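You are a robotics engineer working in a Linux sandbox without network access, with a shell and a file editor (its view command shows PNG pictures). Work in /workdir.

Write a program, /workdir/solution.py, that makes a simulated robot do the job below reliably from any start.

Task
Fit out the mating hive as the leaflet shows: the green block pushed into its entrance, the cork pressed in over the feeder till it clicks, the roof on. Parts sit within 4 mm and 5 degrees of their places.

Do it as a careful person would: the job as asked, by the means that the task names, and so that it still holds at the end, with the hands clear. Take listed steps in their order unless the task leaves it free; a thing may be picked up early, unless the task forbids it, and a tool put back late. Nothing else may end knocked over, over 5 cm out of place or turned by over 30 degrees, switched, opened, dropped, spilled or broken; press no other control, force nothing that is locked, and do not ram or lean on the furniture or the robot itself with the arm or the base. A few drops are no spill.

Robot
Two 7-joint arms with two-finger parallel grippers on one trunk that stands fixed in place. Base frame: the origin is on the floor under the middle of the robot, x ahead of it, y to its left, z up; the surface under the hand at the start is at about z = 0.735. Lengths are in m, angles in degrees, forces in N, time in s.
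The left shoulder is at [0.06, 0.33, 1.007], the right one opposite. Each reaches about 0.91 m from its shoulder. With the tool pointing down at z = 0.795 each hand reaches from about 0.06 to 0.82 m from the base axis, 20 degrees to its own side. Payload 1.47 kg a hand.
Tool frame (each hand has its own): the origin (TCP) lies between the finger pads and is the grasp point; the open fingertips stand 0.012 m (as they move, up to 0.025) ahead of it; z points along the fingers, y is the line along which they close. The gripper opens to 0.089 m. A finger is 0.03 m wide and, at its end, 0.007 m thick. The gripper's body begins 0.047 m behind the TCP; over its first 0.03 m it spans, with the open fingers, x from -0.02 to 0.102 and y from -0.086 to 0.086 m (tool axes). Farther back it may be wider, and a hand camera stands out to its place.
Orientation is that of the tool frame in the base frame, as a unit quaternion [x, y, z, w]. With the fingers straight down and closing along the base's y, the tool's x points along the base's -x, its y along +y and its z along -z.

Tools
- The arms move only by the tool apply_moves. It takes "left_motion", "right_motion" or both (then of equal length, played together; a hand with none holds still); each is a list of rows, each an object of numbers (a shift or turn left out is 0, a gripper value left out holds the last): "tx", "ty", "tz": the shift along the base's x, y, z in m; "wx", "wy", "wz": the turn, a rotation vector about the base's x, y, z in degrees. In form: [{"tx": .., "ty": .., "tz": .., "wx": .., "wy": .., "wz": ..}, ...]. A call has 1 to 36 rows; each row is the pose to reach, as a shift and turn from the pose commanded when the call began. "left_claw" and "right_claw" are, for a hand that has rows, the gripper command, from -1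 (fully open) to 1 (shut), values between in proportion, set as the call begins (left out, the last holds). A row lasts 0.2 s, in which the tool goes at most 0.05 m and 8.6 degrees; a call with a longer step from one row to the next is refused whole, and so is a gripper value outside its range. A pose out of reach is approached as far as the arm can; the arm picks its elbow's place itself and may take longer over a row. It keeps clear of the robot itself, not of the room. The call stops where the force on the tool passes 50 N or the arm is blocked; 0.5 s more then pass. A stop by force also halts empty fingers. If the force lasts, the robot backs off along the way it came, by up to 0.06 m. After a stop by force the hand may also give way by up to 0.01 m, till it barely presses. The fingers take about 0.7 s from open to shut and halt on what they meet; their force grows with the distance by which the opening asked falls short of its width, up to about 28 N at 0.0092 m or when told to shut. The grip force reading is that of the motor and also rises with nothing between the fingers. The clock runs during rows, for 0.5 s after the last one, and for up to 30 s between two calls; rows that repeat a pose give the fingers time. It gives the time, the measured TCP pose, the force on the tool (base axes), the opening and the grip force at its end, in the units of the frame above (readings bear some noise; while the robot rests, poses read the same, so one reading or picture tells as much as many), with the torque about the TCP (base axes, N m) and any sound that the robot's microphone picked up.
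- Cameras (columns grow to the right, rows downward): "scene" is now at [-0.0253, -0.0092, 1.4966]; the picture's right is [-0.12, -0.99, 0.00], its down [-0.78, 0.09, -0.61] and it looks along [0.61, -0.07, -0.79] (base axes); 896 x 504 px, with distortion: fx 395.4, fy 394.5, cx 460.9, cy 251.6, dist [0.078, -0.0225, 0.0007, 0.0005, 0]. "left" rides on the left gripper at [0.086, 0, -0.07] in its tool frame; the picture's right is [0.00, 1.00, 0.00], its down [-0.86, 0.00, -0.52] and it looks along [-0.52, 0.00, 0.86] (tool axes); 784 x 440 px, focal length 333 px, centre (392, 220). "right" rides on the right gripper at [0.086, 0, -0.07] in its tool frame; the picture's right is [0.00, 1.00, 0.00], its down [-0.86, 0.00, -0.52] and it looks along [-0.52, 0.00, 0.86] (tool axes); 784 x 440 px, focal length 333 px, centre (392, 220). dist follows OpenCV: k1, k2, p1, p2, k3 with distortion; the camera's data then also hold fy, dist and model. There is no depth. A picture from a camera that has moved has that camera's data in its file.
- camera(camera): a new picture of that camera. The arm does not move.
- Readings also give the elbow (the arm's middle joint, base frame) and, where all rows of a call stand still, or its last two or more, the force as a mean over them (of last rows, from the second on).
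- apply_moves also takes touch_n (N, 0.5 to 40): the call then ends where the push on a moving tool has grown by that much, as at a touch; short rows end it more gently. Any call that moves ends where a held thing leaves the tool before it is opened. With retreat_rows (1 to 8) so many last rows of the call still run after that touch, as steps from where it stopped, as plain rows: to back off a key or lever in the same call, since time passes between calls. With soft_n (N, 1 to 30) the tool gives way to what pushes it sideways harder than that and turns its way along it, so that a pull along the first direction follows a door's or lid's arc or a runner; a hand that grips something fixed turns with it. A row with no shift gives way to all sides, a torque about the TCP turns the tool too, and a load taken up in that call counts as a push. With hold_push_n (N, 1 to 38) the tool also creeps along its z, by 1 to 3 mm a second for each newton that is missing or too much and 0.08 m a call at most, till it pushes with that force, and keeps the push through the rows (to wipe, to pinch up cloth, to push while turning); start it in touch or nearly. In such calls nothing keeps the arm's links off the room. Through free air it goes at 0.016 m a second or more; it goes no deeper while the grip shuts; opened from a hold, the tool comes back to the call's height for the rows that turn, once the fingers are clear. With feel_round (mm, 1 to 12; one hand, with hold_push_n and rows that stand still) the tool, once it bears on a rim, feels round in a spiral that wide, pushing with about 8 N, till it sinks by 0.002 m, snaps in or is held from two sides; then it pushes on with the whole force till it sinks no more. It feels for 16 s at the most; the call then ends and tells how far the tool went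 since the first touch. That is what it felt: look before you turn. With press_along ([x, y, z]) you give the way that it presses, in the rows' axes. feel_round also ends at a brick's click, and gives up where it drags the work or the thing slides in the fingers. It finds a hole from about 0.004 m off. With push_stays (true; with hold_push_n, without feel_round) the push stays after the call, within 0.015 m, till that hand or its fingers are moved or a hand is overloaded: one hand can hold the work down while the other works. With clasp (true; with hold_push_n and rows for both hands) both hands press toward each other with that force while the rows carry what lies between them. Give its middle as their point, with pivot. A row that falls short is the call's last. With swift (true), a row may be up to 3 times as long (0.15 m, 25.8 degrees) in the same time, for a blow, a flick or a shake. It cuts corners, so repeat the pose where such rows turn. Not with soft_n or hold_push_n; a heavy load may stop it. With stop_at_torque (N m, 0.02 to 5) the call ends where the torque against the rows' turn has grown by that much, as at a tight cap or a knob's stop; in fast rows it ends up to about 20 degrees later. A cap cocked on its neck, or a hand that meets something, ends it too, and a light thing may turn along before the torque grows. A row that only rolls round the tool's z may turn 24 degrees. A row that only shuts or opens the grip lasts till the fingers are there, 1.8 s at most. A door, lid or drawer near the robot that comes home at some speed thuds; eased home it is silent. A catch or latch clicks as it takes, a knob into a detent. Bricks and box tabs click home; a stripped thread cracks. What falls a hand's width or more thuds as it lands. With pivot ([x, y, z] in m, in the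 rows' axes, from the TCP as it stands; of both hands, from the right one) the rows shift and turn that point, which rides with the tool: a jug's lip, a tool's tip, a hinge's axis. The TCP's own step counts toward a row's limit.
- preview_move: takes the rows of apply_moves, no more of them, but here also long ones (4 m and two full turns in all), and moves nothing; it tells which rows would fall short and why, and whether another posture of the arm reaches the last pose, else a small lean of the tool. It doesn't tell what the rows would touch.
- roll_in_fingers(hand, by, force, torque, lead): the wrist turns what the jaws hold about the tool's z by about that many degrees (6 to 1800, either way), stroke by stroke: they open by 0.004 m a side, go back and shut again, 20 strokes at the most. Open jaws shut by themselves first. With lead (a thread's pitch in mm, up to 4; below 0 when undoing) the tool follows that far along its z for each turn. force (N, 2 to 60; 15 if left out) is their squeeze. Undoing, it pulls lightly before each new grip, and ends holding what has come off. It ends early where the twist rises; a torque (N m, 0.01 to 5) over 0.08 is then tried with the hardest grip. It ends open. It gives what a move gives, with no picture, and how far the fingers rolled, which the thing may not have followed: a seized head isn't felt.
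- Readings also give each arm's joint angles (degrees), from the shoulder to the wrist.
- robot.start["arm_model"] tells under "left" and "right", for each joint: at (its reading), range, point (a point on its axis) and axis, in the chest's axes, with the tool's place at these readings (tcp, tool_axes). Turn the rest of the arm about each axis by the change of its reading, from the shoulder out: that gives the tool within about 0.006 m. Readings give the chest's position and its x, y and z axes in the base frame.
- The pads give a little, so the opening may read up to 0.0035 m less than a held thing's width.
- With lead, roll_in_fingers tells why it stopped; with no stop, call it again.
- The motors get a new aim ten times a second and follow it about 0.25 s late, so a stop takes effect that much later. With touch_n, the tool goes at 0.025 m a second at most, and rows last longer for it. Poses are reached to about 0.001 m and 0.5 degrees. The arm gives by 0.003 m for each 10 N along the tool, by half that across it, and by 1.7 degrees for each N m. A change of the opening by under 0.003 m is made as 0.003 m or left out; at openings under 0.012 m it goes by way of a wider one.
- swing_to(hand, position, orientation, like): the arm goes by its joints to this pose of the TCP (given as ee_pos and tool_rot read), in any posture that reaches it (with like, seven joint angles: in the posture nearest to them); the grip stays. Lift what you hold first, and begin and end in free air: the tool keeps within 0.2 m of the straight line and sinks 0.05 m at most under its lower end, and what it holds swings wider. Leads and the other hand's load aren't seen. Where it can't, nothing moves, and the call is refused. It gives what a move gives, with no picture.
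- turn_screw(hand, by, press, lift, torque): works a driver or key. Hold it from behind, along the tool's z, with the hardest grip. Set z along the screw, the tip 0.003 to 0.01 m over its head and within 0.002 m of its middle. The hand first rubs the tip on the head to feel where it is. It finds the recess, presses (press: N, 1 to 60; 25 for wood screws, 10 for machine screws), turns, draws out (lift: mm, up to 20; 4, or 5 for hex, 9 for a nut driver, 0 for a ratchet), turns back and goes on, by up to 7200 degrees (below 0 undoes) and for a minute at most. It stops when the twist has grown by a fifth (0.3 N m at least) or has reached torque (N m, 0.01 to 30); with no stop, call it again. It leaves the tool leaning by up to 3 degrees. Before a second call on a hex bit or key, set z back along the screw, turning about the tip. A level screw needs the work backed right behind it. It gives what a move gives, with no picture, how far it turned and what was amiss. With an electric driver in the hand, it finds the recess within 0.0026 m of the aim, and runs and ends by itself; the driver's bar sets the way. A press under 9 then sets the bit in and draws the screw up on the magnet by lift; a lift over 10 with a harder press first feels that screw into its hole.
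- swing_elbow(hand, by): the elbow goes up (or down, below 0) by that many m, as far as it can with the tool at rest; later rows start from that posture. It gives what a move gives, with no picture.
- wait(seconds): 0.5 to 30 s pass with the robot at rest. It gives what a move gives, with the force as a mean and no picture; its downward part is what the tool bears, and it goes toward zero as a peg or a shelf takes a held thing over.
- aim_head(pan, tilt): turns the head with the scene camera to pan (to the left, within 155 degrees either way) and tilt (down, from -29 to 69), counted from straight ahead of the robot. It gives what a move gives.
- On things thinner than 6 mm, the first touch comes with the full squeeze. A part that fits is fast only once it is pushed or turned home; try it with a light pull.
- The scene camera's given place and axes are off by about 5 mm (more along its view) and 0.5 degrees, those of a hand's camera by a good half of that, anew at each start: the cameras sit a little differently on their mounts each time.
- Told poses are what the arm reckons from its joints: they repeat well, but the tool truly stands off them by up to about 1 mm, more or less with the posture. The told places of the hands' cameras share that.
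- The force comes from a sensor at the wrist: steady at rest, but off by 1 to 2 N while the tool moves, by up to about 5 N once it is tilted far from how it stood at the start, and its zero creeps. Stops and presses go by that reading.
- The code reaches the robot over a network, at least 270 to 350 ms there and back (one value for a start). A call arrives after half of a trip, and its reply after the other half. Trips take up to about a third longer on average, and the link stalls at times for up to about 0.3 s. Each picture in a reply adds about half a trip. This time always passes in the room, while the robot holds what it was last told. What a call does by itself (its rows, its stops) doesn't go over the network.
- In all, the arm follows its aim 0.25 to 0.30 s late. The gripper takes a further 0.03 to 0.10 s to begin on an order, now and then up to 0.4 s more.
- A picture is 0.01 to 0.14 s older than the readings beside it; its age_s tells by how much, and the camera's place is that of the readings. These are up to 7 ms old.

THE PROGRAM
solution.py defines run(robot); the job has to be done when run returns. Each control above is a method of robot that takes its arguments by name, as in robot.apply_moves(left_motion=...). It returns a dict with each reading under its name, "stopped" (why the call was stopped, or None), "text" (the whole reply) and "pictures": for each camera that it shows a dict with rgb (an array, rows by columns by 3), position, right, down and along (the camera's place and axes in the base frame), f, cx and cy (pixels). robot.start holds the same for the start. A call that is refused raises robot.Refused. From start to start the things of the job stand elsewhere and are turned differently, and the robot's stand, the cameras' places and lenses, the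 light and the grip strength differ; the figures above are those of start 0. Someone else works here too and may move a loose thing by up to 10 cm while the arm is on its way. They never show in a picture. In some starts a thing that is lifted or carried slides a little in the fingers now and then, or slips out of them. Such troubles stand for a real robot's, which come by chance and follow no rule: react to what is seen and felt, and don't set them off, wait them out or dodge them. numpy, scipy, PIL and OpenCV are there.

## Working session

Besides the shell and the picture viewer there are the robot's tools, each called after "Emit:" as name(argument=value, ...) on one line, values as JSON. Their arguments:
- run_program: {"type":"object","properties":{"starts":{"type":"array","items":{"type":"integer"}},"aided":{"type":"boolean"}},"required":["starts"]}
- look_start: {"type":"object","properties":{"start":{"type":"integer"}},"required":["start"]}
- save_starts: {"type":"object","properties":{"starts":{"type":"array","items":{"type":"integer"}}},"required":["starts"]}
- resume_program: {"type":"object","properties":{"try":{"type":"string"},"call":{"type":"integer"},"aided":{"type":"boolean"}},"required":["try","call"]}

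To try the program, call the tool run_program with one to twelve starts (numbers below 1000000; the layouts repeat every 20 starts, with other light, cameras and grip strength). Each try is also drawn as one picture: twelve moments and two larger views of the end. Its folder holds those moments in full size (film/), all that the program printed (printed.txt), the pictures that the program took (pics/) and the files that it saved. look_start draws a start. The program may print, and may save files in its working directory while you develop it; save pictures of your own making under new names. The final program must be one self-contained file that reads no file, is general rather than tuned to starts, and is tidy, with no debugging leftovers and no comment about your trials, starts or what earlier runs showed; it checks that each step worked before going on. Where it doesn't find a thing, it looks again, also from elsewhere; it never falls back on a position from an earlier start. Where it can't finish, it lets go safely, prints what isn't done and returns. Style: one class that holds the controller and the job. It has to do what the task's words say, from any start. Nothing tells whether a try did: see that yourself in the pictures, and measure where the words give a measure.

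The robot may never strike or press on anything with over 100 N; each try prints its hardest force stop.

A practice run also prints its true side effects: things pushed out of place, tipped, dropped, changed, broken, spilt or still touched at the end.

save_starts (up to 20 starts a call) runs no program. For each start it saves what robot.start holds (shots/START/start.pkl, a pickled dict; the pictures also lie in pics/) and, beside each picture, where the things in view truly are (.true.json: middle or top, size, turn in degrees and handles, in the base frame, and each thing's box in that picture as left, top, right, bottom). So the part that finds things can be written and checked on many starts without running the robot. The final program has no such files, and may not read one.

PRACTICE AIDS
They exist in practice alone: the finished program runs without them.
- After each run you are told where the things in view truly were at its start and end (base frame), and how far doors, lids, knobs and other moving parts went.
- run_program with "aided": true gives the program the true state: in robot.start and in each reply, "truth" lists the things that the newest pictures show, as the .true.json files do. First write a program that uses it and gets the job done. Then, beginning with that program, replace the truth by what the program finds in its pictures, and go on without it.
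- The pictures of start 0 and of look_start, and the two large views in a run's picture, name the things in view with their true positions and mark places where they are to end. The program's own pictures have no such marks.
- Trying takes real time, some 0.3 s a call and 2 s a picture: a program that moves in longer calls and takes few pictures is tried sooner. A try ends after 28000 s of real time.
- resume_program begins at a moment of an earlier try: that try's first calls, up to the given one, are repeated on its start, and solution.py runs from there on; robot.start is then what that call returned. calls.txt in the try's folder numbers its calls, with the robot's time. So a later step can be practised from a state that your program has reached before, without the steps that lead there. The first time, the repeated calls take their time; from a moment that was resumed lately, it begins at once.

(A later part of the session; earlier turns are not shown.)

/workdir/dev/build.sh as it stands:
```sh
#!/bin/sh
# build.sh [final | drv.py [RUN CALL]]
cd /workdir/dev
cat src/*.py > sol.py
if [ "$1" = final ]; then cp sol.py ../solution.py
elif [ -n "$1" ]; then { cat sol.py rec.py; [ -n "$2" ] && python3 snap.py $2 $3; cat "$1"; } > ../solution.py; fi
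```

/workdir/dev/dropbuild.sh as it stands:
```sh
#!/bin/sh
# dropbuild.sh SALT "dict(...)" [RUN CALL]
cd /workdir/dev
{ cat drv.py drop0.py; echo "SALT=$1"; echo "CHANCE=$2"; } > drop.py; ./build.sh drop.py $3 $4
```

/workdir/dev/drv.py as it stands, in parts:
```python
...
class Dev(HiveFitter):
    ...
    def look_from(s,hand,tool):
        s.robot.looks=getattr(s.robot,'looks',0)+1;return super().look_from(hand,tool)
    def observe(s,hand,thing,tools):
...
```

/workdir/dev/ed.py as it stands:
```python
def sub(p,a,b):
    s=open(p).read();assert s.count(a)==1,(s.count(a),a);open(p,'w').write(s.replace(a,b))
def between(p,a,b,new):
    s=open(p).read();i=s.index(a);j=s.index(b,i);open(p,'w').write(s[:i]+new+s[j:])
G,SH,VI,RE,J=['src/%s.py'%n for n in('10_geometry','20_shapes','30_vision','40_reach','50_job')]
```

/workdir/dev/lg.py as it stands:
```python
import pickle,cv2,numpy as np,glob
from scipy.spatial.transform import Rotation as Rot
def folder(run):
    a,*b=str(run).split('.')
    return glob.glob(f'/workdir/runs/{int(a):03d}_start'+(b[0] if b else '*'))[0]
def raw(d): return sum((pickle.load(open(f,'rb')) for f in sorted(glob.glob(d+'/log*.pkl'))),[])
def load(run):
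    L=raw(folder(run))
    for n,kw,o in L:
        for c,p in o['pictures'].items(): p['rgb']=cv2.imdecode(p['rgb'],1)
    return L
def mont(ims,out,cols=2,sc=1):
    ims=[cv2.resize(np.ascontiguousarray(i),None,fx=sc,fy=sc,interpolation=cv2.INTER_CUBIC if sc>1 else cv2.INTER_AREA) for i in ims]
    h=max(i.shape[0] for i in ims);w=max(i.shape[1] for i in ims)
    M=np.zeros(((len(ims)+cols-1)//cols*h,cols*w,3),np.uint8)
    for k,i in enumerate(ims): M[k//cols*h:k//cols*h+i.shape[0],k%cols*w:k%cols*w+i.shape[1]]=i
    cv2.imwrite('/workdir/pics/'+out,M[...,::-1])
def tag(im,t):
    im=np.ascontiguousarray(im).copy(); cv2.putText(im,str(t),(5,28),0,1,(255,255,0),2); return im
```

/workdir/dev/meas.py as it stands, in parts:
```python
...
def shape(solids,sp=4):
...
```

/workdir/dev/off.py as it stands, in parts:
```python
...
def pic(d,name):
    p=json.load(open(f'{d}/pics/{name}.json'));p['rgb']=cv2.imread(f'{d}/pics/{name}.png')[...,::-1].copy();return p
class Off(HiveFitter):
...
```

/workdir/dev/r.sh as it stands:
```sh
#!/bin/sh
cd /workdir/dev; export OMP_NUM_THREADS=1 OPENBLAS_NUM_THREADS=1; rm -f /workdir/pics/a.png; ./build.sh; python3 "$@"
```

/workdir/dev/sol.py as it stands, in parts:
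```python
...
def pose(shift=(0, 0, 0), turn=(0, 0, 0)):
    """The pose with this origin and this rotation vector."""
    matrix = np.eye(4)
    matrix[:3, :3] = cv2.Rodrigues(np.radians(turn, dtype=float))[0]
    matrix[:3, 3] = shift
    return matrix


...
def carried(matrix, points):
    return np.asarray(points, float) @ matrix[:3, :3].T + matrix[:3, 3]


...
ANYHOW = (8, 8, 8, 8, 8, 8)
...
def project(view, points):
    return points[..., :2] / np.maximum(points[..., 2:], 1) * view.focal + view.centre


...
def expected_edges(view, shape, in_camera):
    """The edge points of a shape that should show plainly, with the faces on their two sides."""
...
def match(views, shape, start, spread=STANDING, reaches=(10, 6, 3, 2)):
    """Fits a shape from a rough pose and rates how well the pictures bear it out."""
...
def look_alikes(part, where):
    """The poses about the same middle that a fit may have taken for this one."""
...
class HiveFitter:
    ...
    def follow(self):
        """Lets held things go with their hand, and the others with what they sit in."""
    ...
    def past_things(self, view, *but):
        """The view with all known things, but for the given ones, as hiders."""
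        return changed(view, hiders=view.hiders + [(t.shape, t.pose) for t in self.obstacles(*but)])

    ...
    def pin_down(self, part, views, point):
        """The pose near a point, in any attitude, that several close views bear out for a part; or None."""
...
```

Emit:
run_program(starts=[0,2,3,5,7,8,10,12,14,16,18,19], aided=true)

```text
start 0: the program ran to its end; ended at 16 s after 5 calls; force stops 0; side effects: none; picture: runs/047_start0/film.png
truly, at the start (base frame, m): hive box middle [0.609, -0.225, 0.798], turned -85.0 degrees; wax frame middle [0.63, 0.144, 0.801], turned -90.0 degrees; wax frame middle [0.63, 0.102, 0.801], turned -90.0 degrees; wax frame middle [0.63, 0.06, 0.801], turned -90.0 degrees; wax frame middle [0.63, 0.018, 0.801], turned -90.0 degrees; queen excluder middle [0.63, -0.028, 0.796], turned -90.0 degrees; feeder tub middle [0.418, 0.251, 0.786], turned -99.0 degrees; entrance block middle [0.578, 0.287, 0.746], turned 90.0 degrees; crown board middle [0.42, -0.288, 0.747], turned -85.0 degrees; hive roof middle [0.623, -0.528, 0.776], turned 73.0 degrees; cork middle [0.374, -0.068, 0.747], turned 85.0 degrees
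truly, at the end (base frame, m): hive box middle [0.609, -0.225, 0.798], turned -85.0 degrees; wax frame middle [0.63, 0.144, 0.801], turned -90.0 degrees; wax frame middle [0.63, 0.102, 0.801], turned -90.0 degrees; wax frame middle [0.63, 0.06, 0.801], turned -90.0 degrees; wax frame middle [0.63, 0.018, 0.801], turned -90.0 degrees; queen excluder middle [0.63, -0.028, 0.796], turned -90.0 degrees; feeder tub middle [0.418, 0.251, 0.786], turned -99.0 degrees; entrance block middle [0.578, 0.287, 0.746], turned 90.0 degrees; crown board middle [0.42, -0.288, 0.747], turned -85.0 degrees; hive roof middle [0.623, -0.528, 0.776], turned 73.0 degrees; cork middle [0.374, -0.068, 0.747], turned 85.0 degrees
failed

start 2: the program ran to its end; ended at 15 s after 5 calls; force stops 0; side effects: none; picture: runs/047_start2/film.png
truly, at the start (base frame, m): hive box middle [0.568, -0.154, 0.798], turned 98.0 degrees; wax frame middle [0.58, 0.294, 0.801], turned -90.0 degrees; wax frame middle [0.58, 0.252, 0.801], turned -90.0 degrees; wax frame middle [0.58, 0.21, 0.801], turned -90.0 degrees; wax frame middle [0.58, 0.168, 0.801], turned -90.0 degrees; queen excluder middle [0.58, 0.122, 0.796], turned -90.0 degrees; feeder tub middle [0.368, 0.252, 0.786], turned -90.0 degrees; entrance block middle [0.356, 0.132, 0.746], turned -27.0 degrees; crown board middle [0.365, -0.084, 0.747], turned -92.0 degrees; hive roof middle [0.491, -0.459, 0.776], turned 17.0 degrees; cork middle [0.625, 0.034, 0.747], turned -79.0 degrees
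truly, at the end (base frame, m): hive box middle [0.568, -0.154, 0.798], turned 98.0 degrees; wax frame middle [0.58, 0.294, 0.801], turned -90.0 degrees; wax frame middle [0.58, 0.252, 0.801], turned -90.0 degrees; wax frame middle [0.58, 0.21, 0.801], turned -90.0 degrees; wax frame middle [0.58, 0.168, 0.801], turned -90.0 degrees; queen excluder middle [0.58, 0.122, 0.796], turned -90.0 degrees; feeder tub middle [0.368, 0.252, 0.786], turned -90.0 degrees; entrance block middle [0.356, 0.132, 0.746], turned -27.0 degrees; crown board middle [0.365, -0.084, 0.747], turned -92.0 degrees; hive roof middle [0.491, -0.459, 0.776], turned 17.0 degrees; cork middle [0.625, 0.034, 0.747], turned -79.0 degrees
failed

start 3: the program ran to its end; ended at 15 s after 5 calls; force stops 0; side effects: none; picture: runs/047_start3/film.png
truly, at the start (base frame, m): hive box middle [0.582, -0.171, 0.798], turned -83.0 degrees; wax frame middle [0.58, 0.194, 0.801], turned -90.0 degrees; wax frame middle [0.58, 0.152, 0.801], turned -90.0 degrees; wax frame middle [0.58, 0.11, 0.801], turned -90.0 degrees; wax frame middle [0.58, 0.068, 0.801], turned -90.0 degrees; queen excluder middle [0.58, 0.022, 0.796], turned -90.0 degrees; feeder tub middle [0.468, 0.241, 0.786], turned 167.0 degrees; entrance block middle [0.39, 0.087, 0.746], turned -145.0 degrees; crown board middle [0.393, -0.124, 0.747], turned -83.0 degrees; hive roof middle [0.508, -0.503, 0.776], turned -148.0 degrees; cork middle [0.686, 0.141, 0.747], turned 53.0 degrees
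truly, at the end (base frame, m): hive box middle [0.582, -0.171, 0.798], turned -83.0 degrees; wax frame middle [0.58, 0.194, 0.801], turned -90.0 degrees; wax frame middle [0.58, 0.152, 0.801], turned -90.0 degrees; wax frame middle [0.58, 0.11, 0.801], turned -90.0 degrees; wax frame middle [0.58, 0.068, 0.801], turned -90.0 degrees; queen excluder middle [0.58, 0.022, 0.796], turned -90.0 degrees; feeder tub middle [0.468, 0.241, 0.786], turned 167.0 degrees; entrance block middle [0.39, 0.087, 0.746], turned -145.0 degrees; crown board middle [0.393, -0.124, 0.747], turned -83.0 degrees; hive roof middle [0.508, -0.503, 0.776], turned -148.0 degrees; cork middle [0.686, 0.141, 0.747], turned 53.0 degrees
failed

start 5: the program ran to its end; ended at 16 s after 5 calls; force stops 0; side effects: none; picture: runs/047_start5/film.png
truly, at the start (base frame, m): hive box middle [0.438, -0.157, 0.798], turned -92.0 degrees; wax frame middle [0.48, 0.244, 0.801], turned -90.0 degrees; wax frame middle [0.48, 0.202, 0.801], turned -90.0 degrees; wax frame middle [0.48, 0.16, 0.801], turned -90.0 degrees; wax frame middle [0.48, 0.118, 0.801], turned -90.0 degrees; queen excluder middle [0.48, 0.072, 0.796], turned -90.0 degrees; feeder tub middle [0.273, 0.12, 0.786], turned 111.0 degrees; entrance block middle [0.377, 0.031, 0.746], turned 115.0 degrees; crown board middle [0.257, -0.184, 0.747], turned -89.0 degrees; hive roof middle [0.46, -0.528, 0.776], turned -4.0 degrees; cork middle [0.573, -0.048, 0.747], turned 161.0 degrees; hive leaflet middle [0.73, -0.12, 0.868], turned -89.0 degrees
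truly, at the end (base frame, m): hive box middle [0.438, -0.157, 0.798], turned -92.0 degrees; wax frame middle [0.48, 0.244, 0.801], turned -90.0 degrees; wax frame middle [0.48, 0.202, 0.801], turned -90.0 degrees; wax frame middle [0.48, 0.16, 0.801], turned -90.0 degrees; wax frame middle [0.48, 0.118, 0.801], turned -90.0 degrees; queen excluder middle [0.48, 0.072, 0.796], turned -90.0 degrees; feeder tub middle [0.273, 0.12, 0.786], turned 111.0 degrees; entrance block middle [0.377, 0.031, 0.746], turned 115.0 degrees; crown board middle [0.257, -0.184, 0.747], turned -89.0 degrees; hive roof middle [0.46, -0.528, 0.776], turned -4.0 degrees; cork middle [0.573, -0.048, 0.747], turned 161.0 degrees
failed

start 7: the program ran to its end; ended at 16 s after 5 calls; force stops 0; side effects: none; picture: runs/047_start7/film.png
truly, at the start (base frame, m): hive box middle [0.5, -0.178, 0.798], turned -92.0 degrees; wax frame middle [0.53, 0.194, 0.801], turned -90.0 degrees; wax frame middle [0.53, 0.152, 0.801], turned -90.0 degrees; wax frame middle [0.53, 0.11, 0.801], turned -90.0 degrees; wax frame middle [0.53, 0.068, 0.801], turned -90.0 degrees; queen excluder middle [0.53, 0.022, 0.796], turned -90.0 degrees; feeder tub middle [0.37, 0.177, 0.786], turned 26.0 degrees; entrance block middle [0.362, 0.314, 0.746], turned -129.0 degrees; crown board middle [0.32, -0.209, 0.747], turned -88.0 degrees; hive roof middle [0.465, -0.512, 0.776], turned 140.0 degrees; cork middle [0.296, -0.029, 0.747], turned -144.0 degrees
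truly, at the end (base frame, m): hive box middle [0.5, -0.178, 0.798], turned -92.0 degrees; wax frame middle [0.53, 0.194, 0.801], turned -90.0 degrees; wax frame middle [0.53, 0.152, 0.801], turned -90.0 degrees; wax frame middle [0.53, 0.11, 0.801], turned -90.0 degrees; wax frame middle [0.53, 0.068, 0.801], turned -90.0 degrees; queen excluder middle [0.53, 0.022, 0.796], turned -90.0 degrees; feeder tub middle [0.37, 0.177, 0.786], turned 26.0 degrees; entrance block middle [0.362, 0.314, 0.746], turned -129.0 degrees; crown board middle [0.32, -0.209, 0.747], turned -88.0 degrees; hive roof middle [0.465, -0.512, 0.776], turned 140.0 degrees; cork middle [0.296, -0.029, 0.747], turned -144.0 degrees
failed

start 8: the program ran to its end; ended at 15 s after 5 calls; force stops 0; side effects: none; picture: runs/047_start8/film.png
truly, at the start (base frame, m): hive box middle [0.519, -0.103, 0.798], turned -82.0 degrees; wax frame middle [0.53, 0.244, 0.801], turned -90.0 degrees; wax frame middle [0.53, 0.202, 0.801], turned -90.0 degrees; wax frame middle [0.53, 0.16, 0.801], turned -90.0 degrees; wax frame middle [0.53, 0.118, 0.801], turned -90.0 degrees; queen excluder middle [0.53, 0.072, 0.796], turned -90.0 degrees; feeder tub middle [0.668, 0.305, 0.786], turned 122.0 degrees; entrance block middle [0.379, 0.146, 0.746], turned 43.0 degrees; crown board middle [0.326, -0.168, 0.747], turned -98.0 degrees; hive roof middle [0.481, -0.454, 0.776], turned -143.0 degrees; cork middle [0.336, 0.04, 0.747], turned -8.0 degrees
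truly, at the end (base frame, m): hive box middle [0.519, -0.103, 0.798], turned -82.0 degrees; wax frame middle [0.53, 0.244, 0.801], turned -90.0 degrees; wax frame middle [0.53, 0.202, 0.801], turned -90.0 degrees; wax frame middle [0.53, 0.16, 0.801], turned -90.0 degrees; wax frame middle [0.53, 0.118, 0.801], turned -90.0 degrees; queen excluder middle [0.53, 0.072, 0.796], turned -90.0 degrees; feeder tub middle [0.668, 0.305, 0.786], turned 122.0 degrees; entrance block middle [0.379, 0.146, 0.746], turned 43.0 degrees; crown board middle [0.326, -0.168, 0.747], turned -98.0 degrees; hive roof middle [0.481, -0.454, 0.776], turned -143.0 degrees; cork middle [0.336, 0.04, 0.747], turned -8.0 degrees
failed

start 10: the program ran to its end; ended at 16 s after 5 calls; force stops 0; side effects: none; picture: runs/047_start10/film.png
truly, at the start (base frame, m): hive box middle [0.489, -0.181, 0.798], turned -94.0 degrees; wax frame middle [0.48, 0.194, 0.801], turned -90.0 degrees; wax frame middle [0.48, 0.152, 0.801], turned -90.0 degrees; wax frame middle [0.48, 0.11, 0.801], turned -90.0 degrees; wax frame middle [0.48, 0.068, 0.801], turned -90.0 degrees; queen excluder middle [0.48, 0.022, 0.796], turned -90.0 degrees; feeder tub middle [0.298, 0.225, 0.786], turned -1.0 degrees; entrance block middle [0.327, 0.076, 0.746], turned 157.0 degrees; crown board middle [0.289, -0.204, 0.747], turned -102.0 degrees; hive roof middle [0.418, -0.461, 0.776], turned 6.0 degrees; cork middle [0.333, -0.052, 0.747], turned -156.0 degrees; hive leaflet middle [0.728, -0.137, 0.868], turned -94.0 degrees
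truly, at the end (base frame, m): hive box middle [0.489, -0.181, 0.798], turned -94.0 degrees; wax frame middle [0.48, 0.194, 0.801], turned -90.0 degrees; wax frame middle [0.48, 0.152, 0.801], turned -90.0 degrees; wax frame middle [0.48, 0.11, 0.801], turned -90.0 degrees; wax frame middle [0.48, 0.068, 0.801], turned -90.0 degrees; queen excluder middle [0.48, 0.022, 0.796], turned -90.0 degrees; feeder tub middle [0.298, 0.225, 0.786], turned -1.0 degrees; entrance block middle [0.327, 0.076, 0.746], turned 157.0 degrees; crown board middle [0.289, -0.204, 0.747], turned -102.0 degrees; hive roof middle [0.418, -0.461, 0.776], turned 6.0 degrees; cork middle [0.333, -0.052, 0.747], turned -156.0 degrees
failed

start 12: the program ran to its end; ended at 16 s after 5 calls; force stops 0; side effects: none; picture: runs/047_start12/film.png
truly, at the start (base frame, m): hive box middle [0.475, -0.211, 0.798], turned -82.0 degrees; wax frame middle [0.48, 0.144, 0.801], turned -90.0 degrees; wax frame middle [0.48, 0.102, 0.801], turned -90.0 degrees; wax frame middle [0.48, 0.06, 0.801], turned -90.0 degrees; wax frame middle [0.48, 0.018, 0.801], turned -90.0 degrees; queen excluder middle [0.48, -0.028, 0.796], turned -90.0 degrees; feeder tub middle [0.268, 0.162, 0.786], turned -93.0 degrees; entrance block middle [0.265, -0.01, 0.746], turned 175.0 degrees; crown board middle [0.273, -0.265, 0.747], turned -95.0 degrees; hive roof middle [0.436, -0.66, 0.776], turned 1.0 degrees; cork middle [0.341, 0.044, 0.747], turned 6.0 degrees; hive leaflet middle [0.716, -0.216, 0.868], turned -87.0 degrees
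truly, at the end (base frame, m): hive box middle [0.475, -0.211, 0.798], turned -82.0 degrees; wax frame middle [0.48, 0.144, 0.801], turned -90.0 degrees; wax frame middle [0.48, 0.102, 0.801], turned -90.0 degrees; wax frame middle [0.48, 0.06, 0.801], turned -90.0 degrees; wax frame middle [0.48, 0.018, 0.801], turned -90.0 degrees; queen excluder middle [0.48, -0.028, 0.796], turned -90.0 degrees; feeder tub middle [0.268, 0.162, 0.786], turned -93.0 degrees; entrance block middle [0.265, -0.01, 0.746], turned 175.0 degrees; crown board middle [0.273, -0.265, 0.747], turned -95.0 degrees; hive roof middle [0.436, -0.66, 0.776], turned 1.0 degrees; cork middle [0.341, 0.044, 0.747], turned 6.0 degrees
failed

start 14: the program ran to its end; ended at 16 s after 5 calls; force stops 0; side effects: none; picture: runs/047_start14/film.png
truly, at the start (base frame, m): hive box middle [0.514, -0.186, 0.798], turned 80.0 degrees; wax frame middle [0.53, 0.244, 0.801], turned -90.0 degrees; wax frame middle [0.53, 0.202, 0.801], turned -90.0 degrees; wax frame middle [0.53, 0.16, 0.801], turned -90.0 degrees; wax frame middle [0.53, 0.118, 0.801], turned -90.0 degrees; queen excluder middle [0.53, 0.072, 0.796], turned -90.0 degrees; feeder tub middle [0.36, 0.267, 0.786], turned -119.0 degrees; entrance block middle [0.407, 0.129, 0.746], turned -56.0 degrees; crown board middle [0.325, -0.178, 0.747], turned -92.0 degrees; hive roof middle [0.597, -0.549, 0.776], turned -169.0 degrees; cork middle [0.588, 0.003, 0.747], turned 171.0 degrees; hive leaflet middle [0.757, -0.101, 0.868], turned -93.0 degrees
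truly, at the end (base frame, m): hive box middle [0.514, -0.186, 0.798], turned 80.0 degrees; wax frame middle [0.53, 0.244, 0.801], turned -90.0 degrees; wax frame middle [0.53, 0.202, 0.801], turned -90.0 degrees; wax frame middle [0.53, 0.16, 0.801], turned -90.0 degrees; wax frame middle [0.53, 0.118, 0.801], turned -90.0 degrees; queen excluder middle [0.53, 0.072, 0.796], turned -90.0 degrees; feeder tub middle [0.36, 0.267, 0.786], turned -119.0 degrees; entrance block middle [0.407, 0.129, 0.746], turned -56.0 degrees; crown board middle [0.325, -0.178, 0.747], turned -92.0 degrees; hive roof middle [0.597, -0.549, 0.776], turned -169.0 degrees; cork middle [0.588, 0.003, 0.747], turned 171.0 degrees
failed

start 16: the program ran to its end; ended at 15 s after 5 calls; force stops 0; side effects: none; picture: runs/047_start16/film.png
truly, at the start (base frame, m): hive box middle [0.577, -0.115, 0.798], turned -180.0 degrees; wax frame middle [0.58, 0.194, 0.801], turned -90.0 degrees; wax frame middle [0.58, 0.152, 0.801], turned -90.0 degrees; wax frame middle [0.58, 0.11, 0.801], turned -90.0 degrees; wax frame middle [0.58, 0.068, 0.801], turned -90.0 degrees; queen excluder middle [0.58, 0.022, 0.796], turned -90.0 degrees; feeder tub middle [0.407, 0.288, 0.786], turned -8.0 degrees; entrance block middle [0.499, 0.283, 0.746], turned 11.0 degrees; crown board middle [0.36, -0.193, 0.747], turned -91.0 degrees; hive roof middle [0.538, -0.484, 0.776], turned 78.0 degrees; cork middle [0.473, 0.168, 0.747], turned -89.0 degrees
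truly, at the end (base frame, m): hive box middle [0.577, -0.115, 0.798], turned -180.0 degrees; wax frame middle [0.58, 0.194, 0.801], turned -90.0 degrees; wax frame middle [0.58, 0.152, 0.801], turned -90.0 degrees; wax frame middle [0.58, 0.11, 0.801], turned -90.0 degrees; wax frame middle [0.58, 0.068, 0.801], turned -90.0 degrees; queen excluder middle [0.58, 0.022, 0.796], turned -90.0 degrees; feeder tub middle [0.407, 0.288, 0.786], turned -8.0 degrees; entrance block middle [0.499, 0.283, 0.746], turned 11.0 degrees; crown board middle [0.36, -0.193, 0.747], turned -91.0 degrees; hive roof middle [0.538, -0.484, 0.776], turned 78.0 degrees; cork middle [0.473, 0.168, 0.747], turned -89.0 degrees
failed

start 18: the program ran to its end; ended at 15 s after 5 calls; force stops 0; side effects: none; picture: runs/047_start18/film.png
truly, at the start (base frame, m): hive box middle [0.46, -0.132, 0.798], turned -89.0 degrees; wax frame middle [0.48, 0.194, 0.801], turned -90.0 degrees; wax frame middle [0.48, 0.152, 0.801], turned -90.0 degrees; wax frame middle [0.48, 0.11, 0.801], turned -90.0 degrees; wax frame middle [0.48, 0.068, 0.801], turned -90.0 degrees; queen excluder middle [0.48, 0.022, 0.796], turned -90.0 degrees; feeder tub middle [0.268, 0.187, 0.786], turned -138.0 degrees; entrance block middle [0.528, 0.275, 0.746], turned 138.0 degrees; crown board middle [0.268, -0.184, 0.747], turned -91.0 degrees; hive roof middle [0.453, -0.491, 0.776], turned 41.0 degrees; cork middle [0.344, 0.022, 0.747], turned 95.0 degrees; hive leaflet middle [0.735, -0.282, 0.868], turned -89.0 degrees
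truly, at the end (base frame, m): hive box middle [0.46, -0.132, 0.798], turned -89.0 degrees; wax frame middle [0.48, 0.194, 0.801], turned -90.0 degrees; wax frame middle [0.48, 0.152, 0.801], turned -90.0 degrees; wax frame middle [0.48, 0.11, 0.801], turned -90.0 degrees; wax frame middle [0.48, 0.068, 0.801], turned -90.0 degrees; queen excluder middle [0.48, 0.022, 0.796], turned -90.0 degrees; feeder tub middle [0.268, 0.187, 0.786], turned -138.0 degrees; entrance block middle [0.528, 0.275, 0.746], turned 138.0 degrees; crown board middle [0.268, -0.184, 0.747], turned -91.0 degrees; hive roof middle [0.453, -0.491, 0.776], turned 41.0 degrees; cork middle [0.344, 0.022, 0.747], turned 95.0 degrees
failed

start 19: the program ran to its end; ended at 16 s after 5 calls; force stops 0; side effects: none; picture: runs/047_start19/film.png
truly, at the start (base frame, m): hive box middle [0.534, -0.173, 0.798], turned -84.0 degrees; wax frame middle [0.53, 0.244, 0.801], turned -90.0 degrees; wax frame middle [0.53, 0.202, 0.801], turned -90.0 degrees; wax frame middle [0.53, 0.16, 0.801], turned -90.0 degrees; wax frame middle [0.53, 0.118, 0.801], turned -90.0 degrees; queen excluder middle [0.53, 0.072, 0.796], turned -90.0 degrees; feeder tub middle [0.365, 0.217, 0.786], turned -21.0 degrees; entrance block middle [0.344, 0.081, 0.746], turned -12.0 degrees; crown board middle [0.324, -0.139, 0.747], turned -93.0 degrees; hive roof middle [0.43, -0.434, 0.776], turned -19.0 degrees; cork middle [0.618, -0.014, 0.747], turned 90.0 degrees; hive leaflet middle [0.805, -0.153, 0.868], turned -87.0 degrees
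truly, at the end (base frame, m): hive box middle [0.534, -0.173, 0.798], turned -84.0 degrees; wax frame middle [0.53, 0.244, 0.801], turned -90.0 degrees; wax frame middle [0.53, 0.202, 0.801], turned -90.0 degrees; wax frame middle [0.53, 0.16, 0.801], turned -90.0 degrees; wax frame middle [0.53, 0.118, 0.801], turned -90.0 degrees; queen excluder middle [0.53, 0.072, 0.796], turned -90.0 degrees; feeder tub middle [0.365, 0.217, 0.786], turned -21.0 degrees; entrance block middle [0.344, 0.081, 0.746], turned -12.0 degrees; crown board middle [0.324, -0.139, 0.747], turned -93.0 degrees; hive roof middle [0.43, -0.434, 0.776], turned -19.0 degrees; cork middle [0.618, -0.014, 0.747], turned 90.0 degrees
failed
```

```bash
cd /workdir/dev; tail -5 ../runs/047_start0/dev.txt; python3 - <<'E'
from ed import *
sub('drv.py',"getattr(s.robot,'looks',0)+1","vars(s.robot).get('looks',0)+1")
E
./dropbuild.sh 21 "dict(cork=1);ONLY=('board','cork')"; cat >> NOTES.tmp <<'E'
E
rm NOTES.tmp
```

```text
  File "solution.py", line 1957, in look_from
    s.robot.looks=getattr(s.robot,'looks',0)+1;return super().look_from(hand,tool)
                  ~~~~~~~~~~~~~~~~~~~~~~~~~~^~
TypeError: unsupported operand type(s) for +: 'function' and 'int'
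```

Emit:
run_program(starts=[2,7], aided=true)

```text
start 2: the program ran to its end; ended at 292 s after 104 calls; force stops 0; side effects: none; picture: runs/048_start2/film.png
truly, at the start (base frame, m): hive box middle [0.568, -0.154, 0.798], turned 98.0 degrees; wax frame middle [0.58, 0.294, 0.801], turned -90.0 degrees; wax frame middle [0.58, 0.252, 0.801], turned -90.0 degrees; wax frame middle [0.58, 0.21, 0.801], turned -90.0 degrees; wax frame middle [0.58, 0.168, 0.801], turned -90.0 degrees; queen excluder middle [0.58, 0.122, 0.796], turned -90.0 degrees; feeder tub middle [0.368, 0.252, 0.786], turned -90.0 degrees; entrance block middle [0.356, 0.132, 0.746], turned -27.0 degrees; crown board middle [0.365, -0.084, 0.747], turned -92.0 degrees; hive roof middle [0.491, -0.459, 0.776], turned 17.0 degrees; cork middle [0.625, 0.034, 0.747], turned -79.0 degrees
truly, at the end (base frame, m): hive box middle [0.568, -0.154, 0.798], turned 97.0 degrees; wax frame middle [0.58, 0.294, 0.801], turned -90.0 degrees; wax frame middle [0.58, 0.252, 0.801], turned -90.0 degrees; wax frame middle [0.58, 0.21, 0.801], turned -90.0 degrees; wax frame middle [0.58, 0.168, 0.801], turned -90.0 degrees; queen excluder middle [0.58, 0.122, 0.796], turned -90.0 degrees; feeder tub middle [0.368, 0.252, 0.786], turned -90.0 degrees; entrance block middle [0.356, 0.132, 0.746], turned -27.0 degrees; crown board middle [0.549, -0.156, 0.865], turned 97.0 degrees; hive roof middle [0.491, -0.459, 0.776], turned 17.0 degrees; cork middle [0.539, -0.08, 0.865], turned -85.0 degrees
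Trying again: the fingers missed the board.
Trying again: the cork slipped out of the fingers.

start 7: the program ran to its end; ended at 1494 s after 717 calls; force stops 3, the hardest at 52 N; side effects: none; picture: runs/048_start7/film.png
truly, at the start (base frame, m): hive box middle [0.5, -0.178, 0.798], turned -92.0 degrees; wax frame middle [0.53, 0.194, 0.801], turned -90.0 degrees; wax frame middle [0.53, 0.152, 0.801], turned -90.0 degrees; wax frame middle [0.53, 0.11, 0.801], turned -90.0 degrees; wax frame middle [0.53, 0.068, 0.801], turned -90.0 degrees; queen excluder middle [0.53, 0.022, 0.796], turned -90.0 degrees; feeder tub middle [0.37, 0.177, 0.786], turned 26.0 degrees; entrance block middle [0.362, 0.314, 0.746], turned -129.0 degrees; crown board middle [0.32, -0.209, 0.747], turned -88.0 degrees; hive roof middle [0.465, -0.512, 0.776], turned 140.0 degrees; cork middle [0.296, -0.029, 0.747], turned -144.0 degrees
truly, at the end (base frame, m): hive box middle [0.505, -0.177, 0.798], turned -91.0 degrees; wax frame middle [0.53, 0.194, 0.801], turned -90.0 degrees; wax frame middle [0.53, 0.152, 0.801], turned -90.0 degrees; wax frame middle [0.53, 0.11, 0.801], turned -90.0 degrees; wax frame middle [0.53, 0.068, 0.801], turned -90.0 degrees; queen excluder middle [0.53, 0.022, 0.796], turned -90.0 degrees; feeder tub middle [0.37, 0.177, 0.786], turned 26.0 degrees; entrance block middle [0.362, 0.314, 0.746], turned -129.0 degrees; crown board middle [0.525, -0.178, 0.865], turned -91.0 degrees; hive roof middle [0.465, -0.512, 0.776], turned 140.0 degrees; cork middle [0.534, -0.253, 0.871], turned -96.0 degrees
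Trying again: the cork slipped out of the fingers.
Trying again: the cork doesn't click.
Trying again: the cork doesn't click.
Trying again: the cork doesn't click.
Trying again: the cork doesn't click.
Trying again: the cork doesn't click.
Trying again: the cork doesn't click.
Trying again: the cork doesn't click.
Trying again: the cork doesn't click.
```

```bash
cd /workdir/dev; sed -n '/DROPPED/,$p' ../runs/048_start7/dev.txt | cut -c1-190 | head -60; cat > x.py <<'E'
from off import *
from lg import mont,tag
d='/workdir/runs/048_start7'
names=[os.path.basename(f)[:-4] for f in sorted(glob.glob(d+'/pics/*.png'))]
sel=[n for n in names if 'scene' not in n][11:41]
mont([tag(pic(d,n)['rgb'],n) for n in sel],'x.png',5,0.4)
E
./r.sh x.py
```

```text
   DROPPED cork row 0 of 12
!! SETBACK 40 the cork slipped out of the fingers
   57 t170 PIN cork [246.9  -9.9 785. ] [243.6 -8.5 730.7 | -0.9 1.8 -2.6] slant 2 err -1.0 -0.3 -4.3 yaw -9.6 tilt 180 cpu 10
57 t170 survey cpu 24 hive err -1.9 2.3 1.6 yaw 0.3 tilt 0; rack no truth; leaflet no truth; block err 0.5 0.7 0.1 yaw 0.4 tilt 0; feeder err -0.4 0.5 0.0 yaw 0.3 tilt 0; cork err -1.0 -0.3 
57 t170 PLAN cork : cork right lean 0 cost 0.9  cpu 1
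   59 t187 obs cork  moved 0.2 0.8 sh 0.87 col 0.89 n 75 err -1.2 -0.2 -4.2 yaw 9.6 tilt 180
   62 t198 took w29.5 [-0.4 -0.2  0.2]
   65 t204 held [-0.6 0.0 0.0 | 0.0 0.1 0.0] w29.5 err -0.9 0.3 -3.7 yaw -9.7 tilt 178
   65 t204 obs hive  moved 2.3 0.1 sh 0.71 col 0.96 n 242 err -1.0 0.3 1.0 yaw 0.3 tilt 0
   68 t212 let go at [77.7 1.5 119.4 | 0.1 -0.1 80.0] [-0.2 -0.1  0.5]
   73 t218 inspect [78.2 1.5 118.1 | -0.2 -0.0 80.0] err -1.8 0.9 -4.5 yaw -8.7 tilt 180 | hive err -0.8 0.7 1.3 yaw 0.3 tilt 0
   87 t240 inspect [77.9 1.9 117.8 | -0.2 -0.0 80.0] err -1.1 0.1 -5.0 yaw -7.6 tilt 180 | hive err -0.5 0.5 1.1 yaw 0.3 tilt 0
   101 t262 inspect [77.5 1.8 117.8 | -0.2 -0.0 80.0] err -1.8 0.4 -5.0 yaw -7.6 tilt 180 | hive err -0.3 0.5 1.1 yaw 0.4 tilt 0
!! SETBACK 114 the cork doesn't click
   131 t329 PIN cork [ 519.3 -254.7  785. ] [520.4 -254.3 855.2 | -0.9 -1.4 -153.6] slant 1 err -0.5 -0.0 -3.8 yaw 9.4 tilt 180 cpu 11
131 t329 survey cpu 26 hive err -1.3 0.2 1.5 yaw 0.5 tilt 0; rack no truth; leaflet err -19.2 -1.6 1.5 yaw 0.1 tilt 0; block err 0.7 0.5 0.1 yaw 0.3 tilt 0; feeder err 0.1 0.3 0.1 yaw 0.4 ti
131 t329 PLAN cork : cork right lean 0 cost 1.0  cpu 1
   133 t343 obs cork  moved 0.3 0.9 sh 0.85 col 0.91 n 71 err -0.7 -0.3 -3.8 yaw -9.7 tilt 180
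   136 t349 took w29.5 [-0.1 -0.4  0.3]
   139 t353 held [0.1 0.0 -0.4 | -0.0 -0.3 -0.0] w29.5 err -1.4 0.7 -3.4 yaw 9.4 tilt 179
   139 t353 obs hive  moved 0.7 0.1 sh 0.72 col 0.97 n 247 err -1.2 0.4 0.8 yaw 0.5 tilt 0
   142 t360 let go at [78.1 0.9 119.8 | 0.1 -0.4 -100.1] [ 0.3 -0.1  0.7]
   147 t366 inspect [78.0 1.1 118.3 | 0.0 -0.2 -100.0] err -1.3 -0.2 -4.6 yaw 9.5 tilt 180 | hive err -1.1 0.3 1.1 yaw 0.4 tilt 0
   161 t387 inspect [77.7 1.6 117.9 | 0.0 -0.2 -100.0] err -1.3 0.3 -4.6 yaw 9.5 tilt 180 | hive err -0.7 0.5 1.3 yaw 0.5 tilt 0
   176 t410 inspect [77.9 1.5 118.0 | 0.1 -0.2 -100.0] err -1.0 0.2 -4.5 yaw 9.7 tilt 180 | hive err -0.5 0.5 1.3 yaw 0.6 tilt 0
!! SETBACK 189 the cork doesn't click
   206 t476 PIN cork [ 518.8 -256.4  785. ] [519.9 -255.4 855.1 | -1.1 -0.3 -96.0] slant 1 err -1.0 0.8 -3.9 yaw 5.0 tilt 180 cpu 12
206 t476 survey cpu 26 hive err -0.7 -0.1 1.2 yaw 0.6 tilt 0; rack no truth; leaflet err -19.2 -1.6 1.5 yaw 0.1 tilt 0; block err 0.2 0.4 0.1 yaw 0.5 tilt 0; feeder err 0.0 0.4 0.1 yaw 0.3 t
206 t476 PLAN cork : cork right lean 0 cost 1.0  cpu 1
   208 t491 obs cork  moved 0.3 1.8 sh 0.89 col 0.90 n 75 err -0.9 1.1 -3.9 yaw 3.2 tilt 180
   211 t497 took w28.8 [-0.1 -0.2  0.4]
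   214 t501 held [-0.3 -0.0 0.7 | -0.0 -0.3 0.0] w28.8 err -1.4 0.0 -4.0 yaw 4.7 tilt 179
   214 t501 obs hive  moved 0.6 0.0 sh 0.50 col 0.95 n 170 err -0.4 0.3 1.3 yaw 0.7 tilt 0
   217 t510 let go at [77.9 0.8 118.5 | 0.1 0.2 -59.9] [ 0.  -0.3  0.5]
   222 t516 inspect [77.7 1.3 118.0 | -0.0 -0.2 -60.0] err -0.9 0.4 -4.5 yaw 4.7 tilt 180 | hive err -0.4 0.3 1.3 yaw 0.7 tilt 0
   239 t541 inspect [77.3 1.8 117.8 | -0.0 -0.2 -60.0] err -1.3 -0.2 -4.6 yaw 4.7 tilt 180 | hive err -1.2 0.4 1.4 yaw 0.7 tilt 0
   254 t564 inspect [77.2 1.5 117.8 | 0.0 -0.2 -59.9] err -1.1 -0.2 -4.8 yaw 4.8 tilt 180 | hive err -0.9 0.2 1.2 yaw -0.2 tilt 0
!! SETBACK 269 the cork doesn't click
   286 t631 PIN cork [ 523.4 -252.3  785. ] [523.6 -252.5 855.4 | -1.3 -0.7 -91.7] slant 1 err -1.3 0.7 -3.6 yaw 4.3 tilt 180 cpu 12
286 t631 survey cpu 25 hive err -0.9 0.1 1.3 yaw -0.2 tilt 0; rack no truth; leaflet err -19.2 -1.6 1.5 yaw 0.1 tilt 0; block err -0.1 0.1 0.2 yaw 0.4 tilt 0; feeder err -0.2 0.4 0.1 yaw 0.4
286 t631 PLAN cork : cork right lean 0 cost 1.0  cpu 1
   288 t646 obs cork  moved 0.1 3.4 sh 0.81 col 0.92 n 68 err -1.2 0.7 -3.7 yaw 1.0 tilt 180
   291 t652 took w29.5 [0.3 0.  0.4]
   294 t656 held [-0.4 0.0 0.6 | 0.0 -0.4 -0.0] w29.5 err -1.6 0.2 -3.7 yaw 3.8 tilt 179
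   294 t656 obs hive  moved 0.4 0.0 sh 0.45 col 0.95 n 153 err -0.9 0.5 1.2 yaw -0.2 tilt 0
   297 t664 let go at [77.5 1.2 119.0 | 0.2 -0.4 -40.0] [ 0.1 -0.2  0.6]
   302 t670 inspect [77.1 1.3 117.9 | -0.0 -0.2 -40.0] err -1.1 0.2 -4.7 yaw 3.9 tilt 180 | hive err -0.7 0.5 1.2 yaw -0.2 tilt 0
   319 t696 inspect [76.3 -2.2 118.2 | -0.0 -0.2 -39.9] err -9.3 -0.3 -4.5 yaw 3.9 tilt 180 | hive err -0.5 0.1 1.1 yaw -0.2 tilt 0
   337 t722 inspect [75.7 -0.7 118.1 | -0.0 -0.2 -40.1] err -9.6 -0.7 -4.5 yaw 3.8 tilt 180 | hive err -0.3 0.2 1.2 yaw -0.1 tilt 0
!! SETBACK 352 the cork doesn't click
   369 t792 PIN cork [ 528.5 -252.2  785. ] [528.0 -251.8 855.1 | 0.9 2.1 169.9] slant 2 err -0.8 0.5 -3.9 yaw 4.9 tilt 180 cpu 11
369 t792 survey cpu 26 hive err -1.6 -0.1 1.1 yaw -0.2 tilt 0; rack no truth; leaflet err -19.2 -1.6 1.5 yaw 0.1 tilt 0; block err 0.8 0.5 0.2 yaw 0.0 tilt 0; feeder err 0.4 0.3 0.1 yaw 0.3 
369 t792 PLAN cork : cork right lean 0 cost 1.0  cpu 1
   371 t806 obs cork  moved 0.2 0.7 sh 0.86 col 0.90 n 72 err -0.7 0.5 -3.9 yaw 5.6 tilt 180
   374 t812 took w30.1 [ 0.2 -0.2  0.2]
   377 t816 held [-0.3 0.0 0.2 | 0.0 -0.3 -0.0] w30.1 err -1.6 0.5 -4.1 yaw 4.0 tilt 178
   377 t816 obs hive  moved 0.7 0.0 sh 0.48 col 0.95 n 163 err -1.2 0.4 1.2 yaw -0.1 tilt 0
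   380 t825 let go at [77.4 1.4 119.1 | 0.6 -0.1 -139.9] [ 0.  -0.5  0.8]
   385 t831 inspect [77.0 1.9 117.7 | 0.1 -0.3 -140.0] err -2.0 0.1 -4.8 yaw 4.9 tilt 180 | hive err -1.4 0.3 1.2 yaw -0.1 tilt 0
   STOP 396 stopped in row 1 (right hand): the force on the tool passed its limit at 50 N (the readings are from after the stop); the commanded pose is now the me
```

View /workdir/pics/x.png

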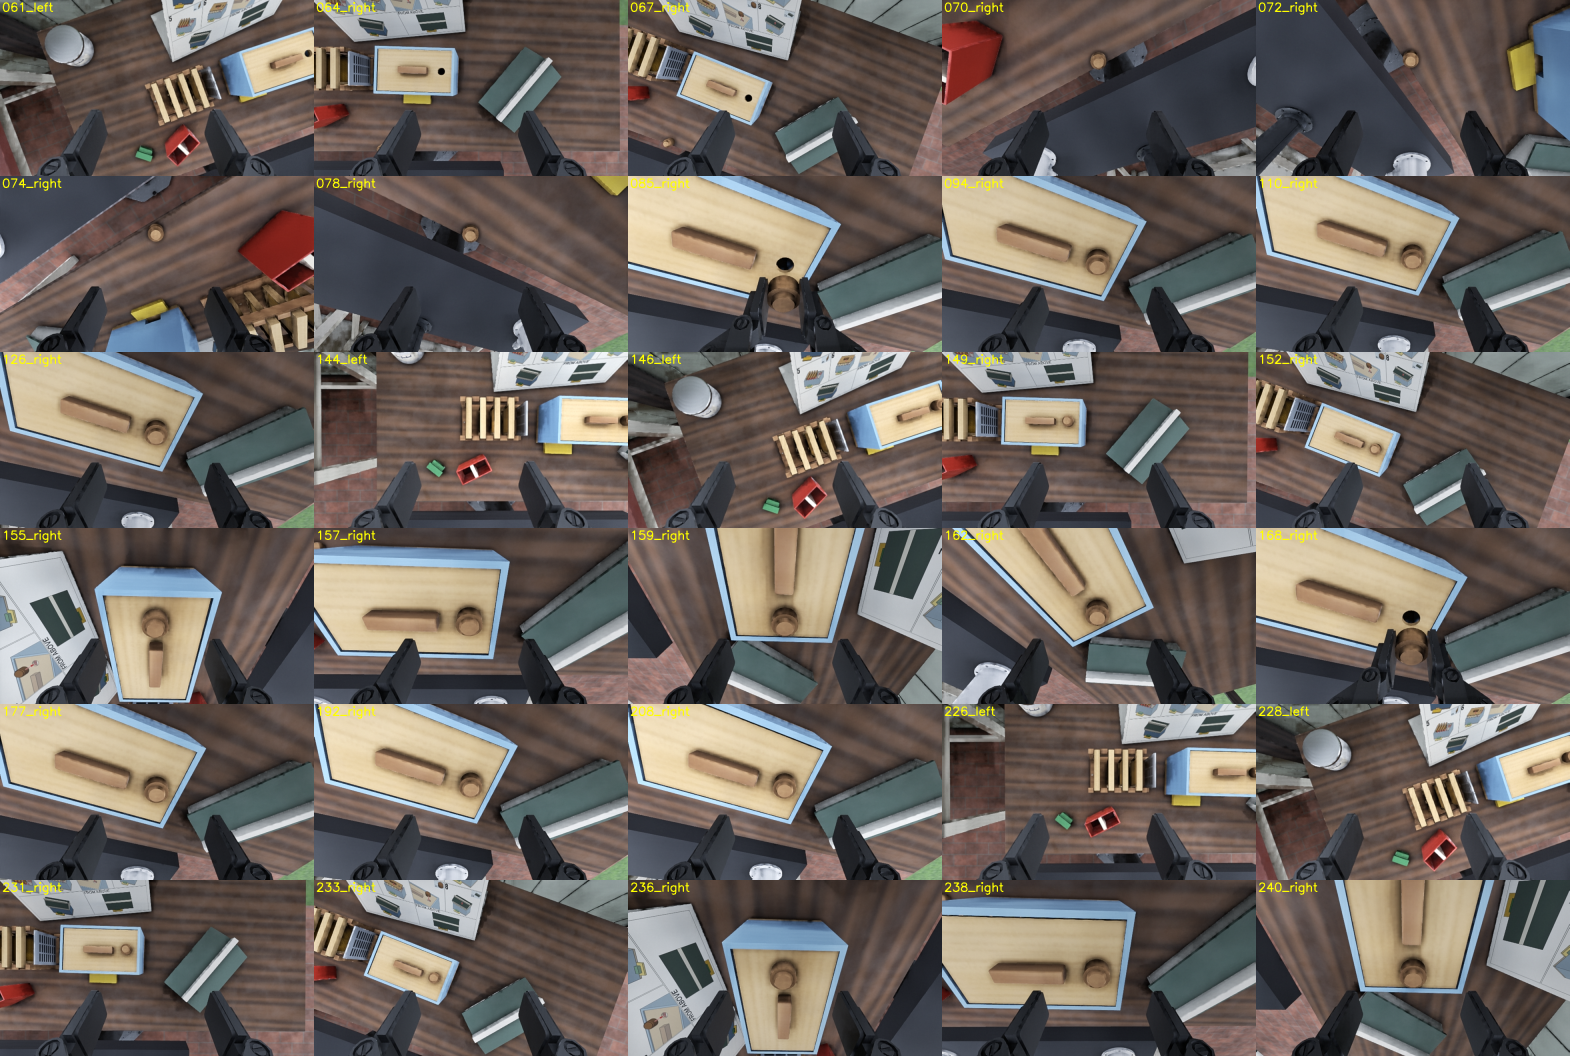

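```bash
cd /workdir/dev; ./build.sh; cat > x.py <<'E'
from off import *
from lg import mont,tag
ims=[]
def go(d,sets):
  J=Off(d)
  c=J.things['cork']
  b=J.things['board'];b.base=J.hive;b.place=b.seats[0];J.follow();c.pose=None
  for ns,pt in sets:
    vs=[J.v(n) for n in ns]
    P=J.pin_down(c,vs,np.array(pt,float))
    pv=[J.past_things(v) for v in vs]
    R=[match(pv,c.shape,s,ANYHOW) for s in look_alikes(c,P)]
    print(ns)
    for r in R[:2]+sorted(R[2:],key=lambda r:-r.count*r.share)[:1]: print('    %.2f %d %.2f'%(r.share,r.count,r.colour),carried(r.pose,c.shape.middle).round(1),r.pose[:3,2].round(2),'low %.1f'%carried(r.pose,c.shape.corners)[:,2].min())
    for Q in (None,R[1].pose):
      for v in vs:
        m=project(v,carried(inv(v.pose),carried(P,c.shape.middle))).astype(int)
        m=np.clip(m,50,v.size-51)
        im=cv2.resize(np.clip(v.rgb*1.2,0,255).astype(np.uint8)[m[1]-50:m[1]+50,m[0]-50:m[0]+50],None,fx=2.6,fy=2.6,interpolation=cv2.INTER_CUBIC)
        if Q is not None:
          e=expected_edges(v,c.shape,inv(v.pose)@Q)
          for p in e.pixels: cv2.circle(im,tuple(((p-m+50.5)*2.6).astype(int)),1,(0,255,0),-1)
        ims.append(im)
go('/workdir/runs/048_start7',[((70,72,74),(247,-10,785)),((155,157,159),(519,-254,785))])
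mont(ims,'x.png',6)
E
./r.sh x.py; grep -n -A6 "^def drum" src/20_shapes.py
```

```text
(70, 72, 74)
    0.88 218 0.91 [244.   -8.3 742.7] [0. 0. 1.] low 730.3
    0.76 179 0.91 [244.1  -8.2 747.3] [-0. -0. -1.] low 734.8
    0.56 128 0.92 [243.7  -9.5 744.6] [ 0.5  0.8 -0.3] low 727.0
(155, 157, 159)
    0.78 189 0.93 [ 520.5 -254.   867.2] [0. 0. 1.] low 855.0
    0.66 186 0.93 [ 520.5 -254.   871.6] [-0. -0. -1.] low 859.4
    0.48 113 0.95 [ 522.2 -254.   869.6] [-1.  -0.2  0.1] low 854.1
```

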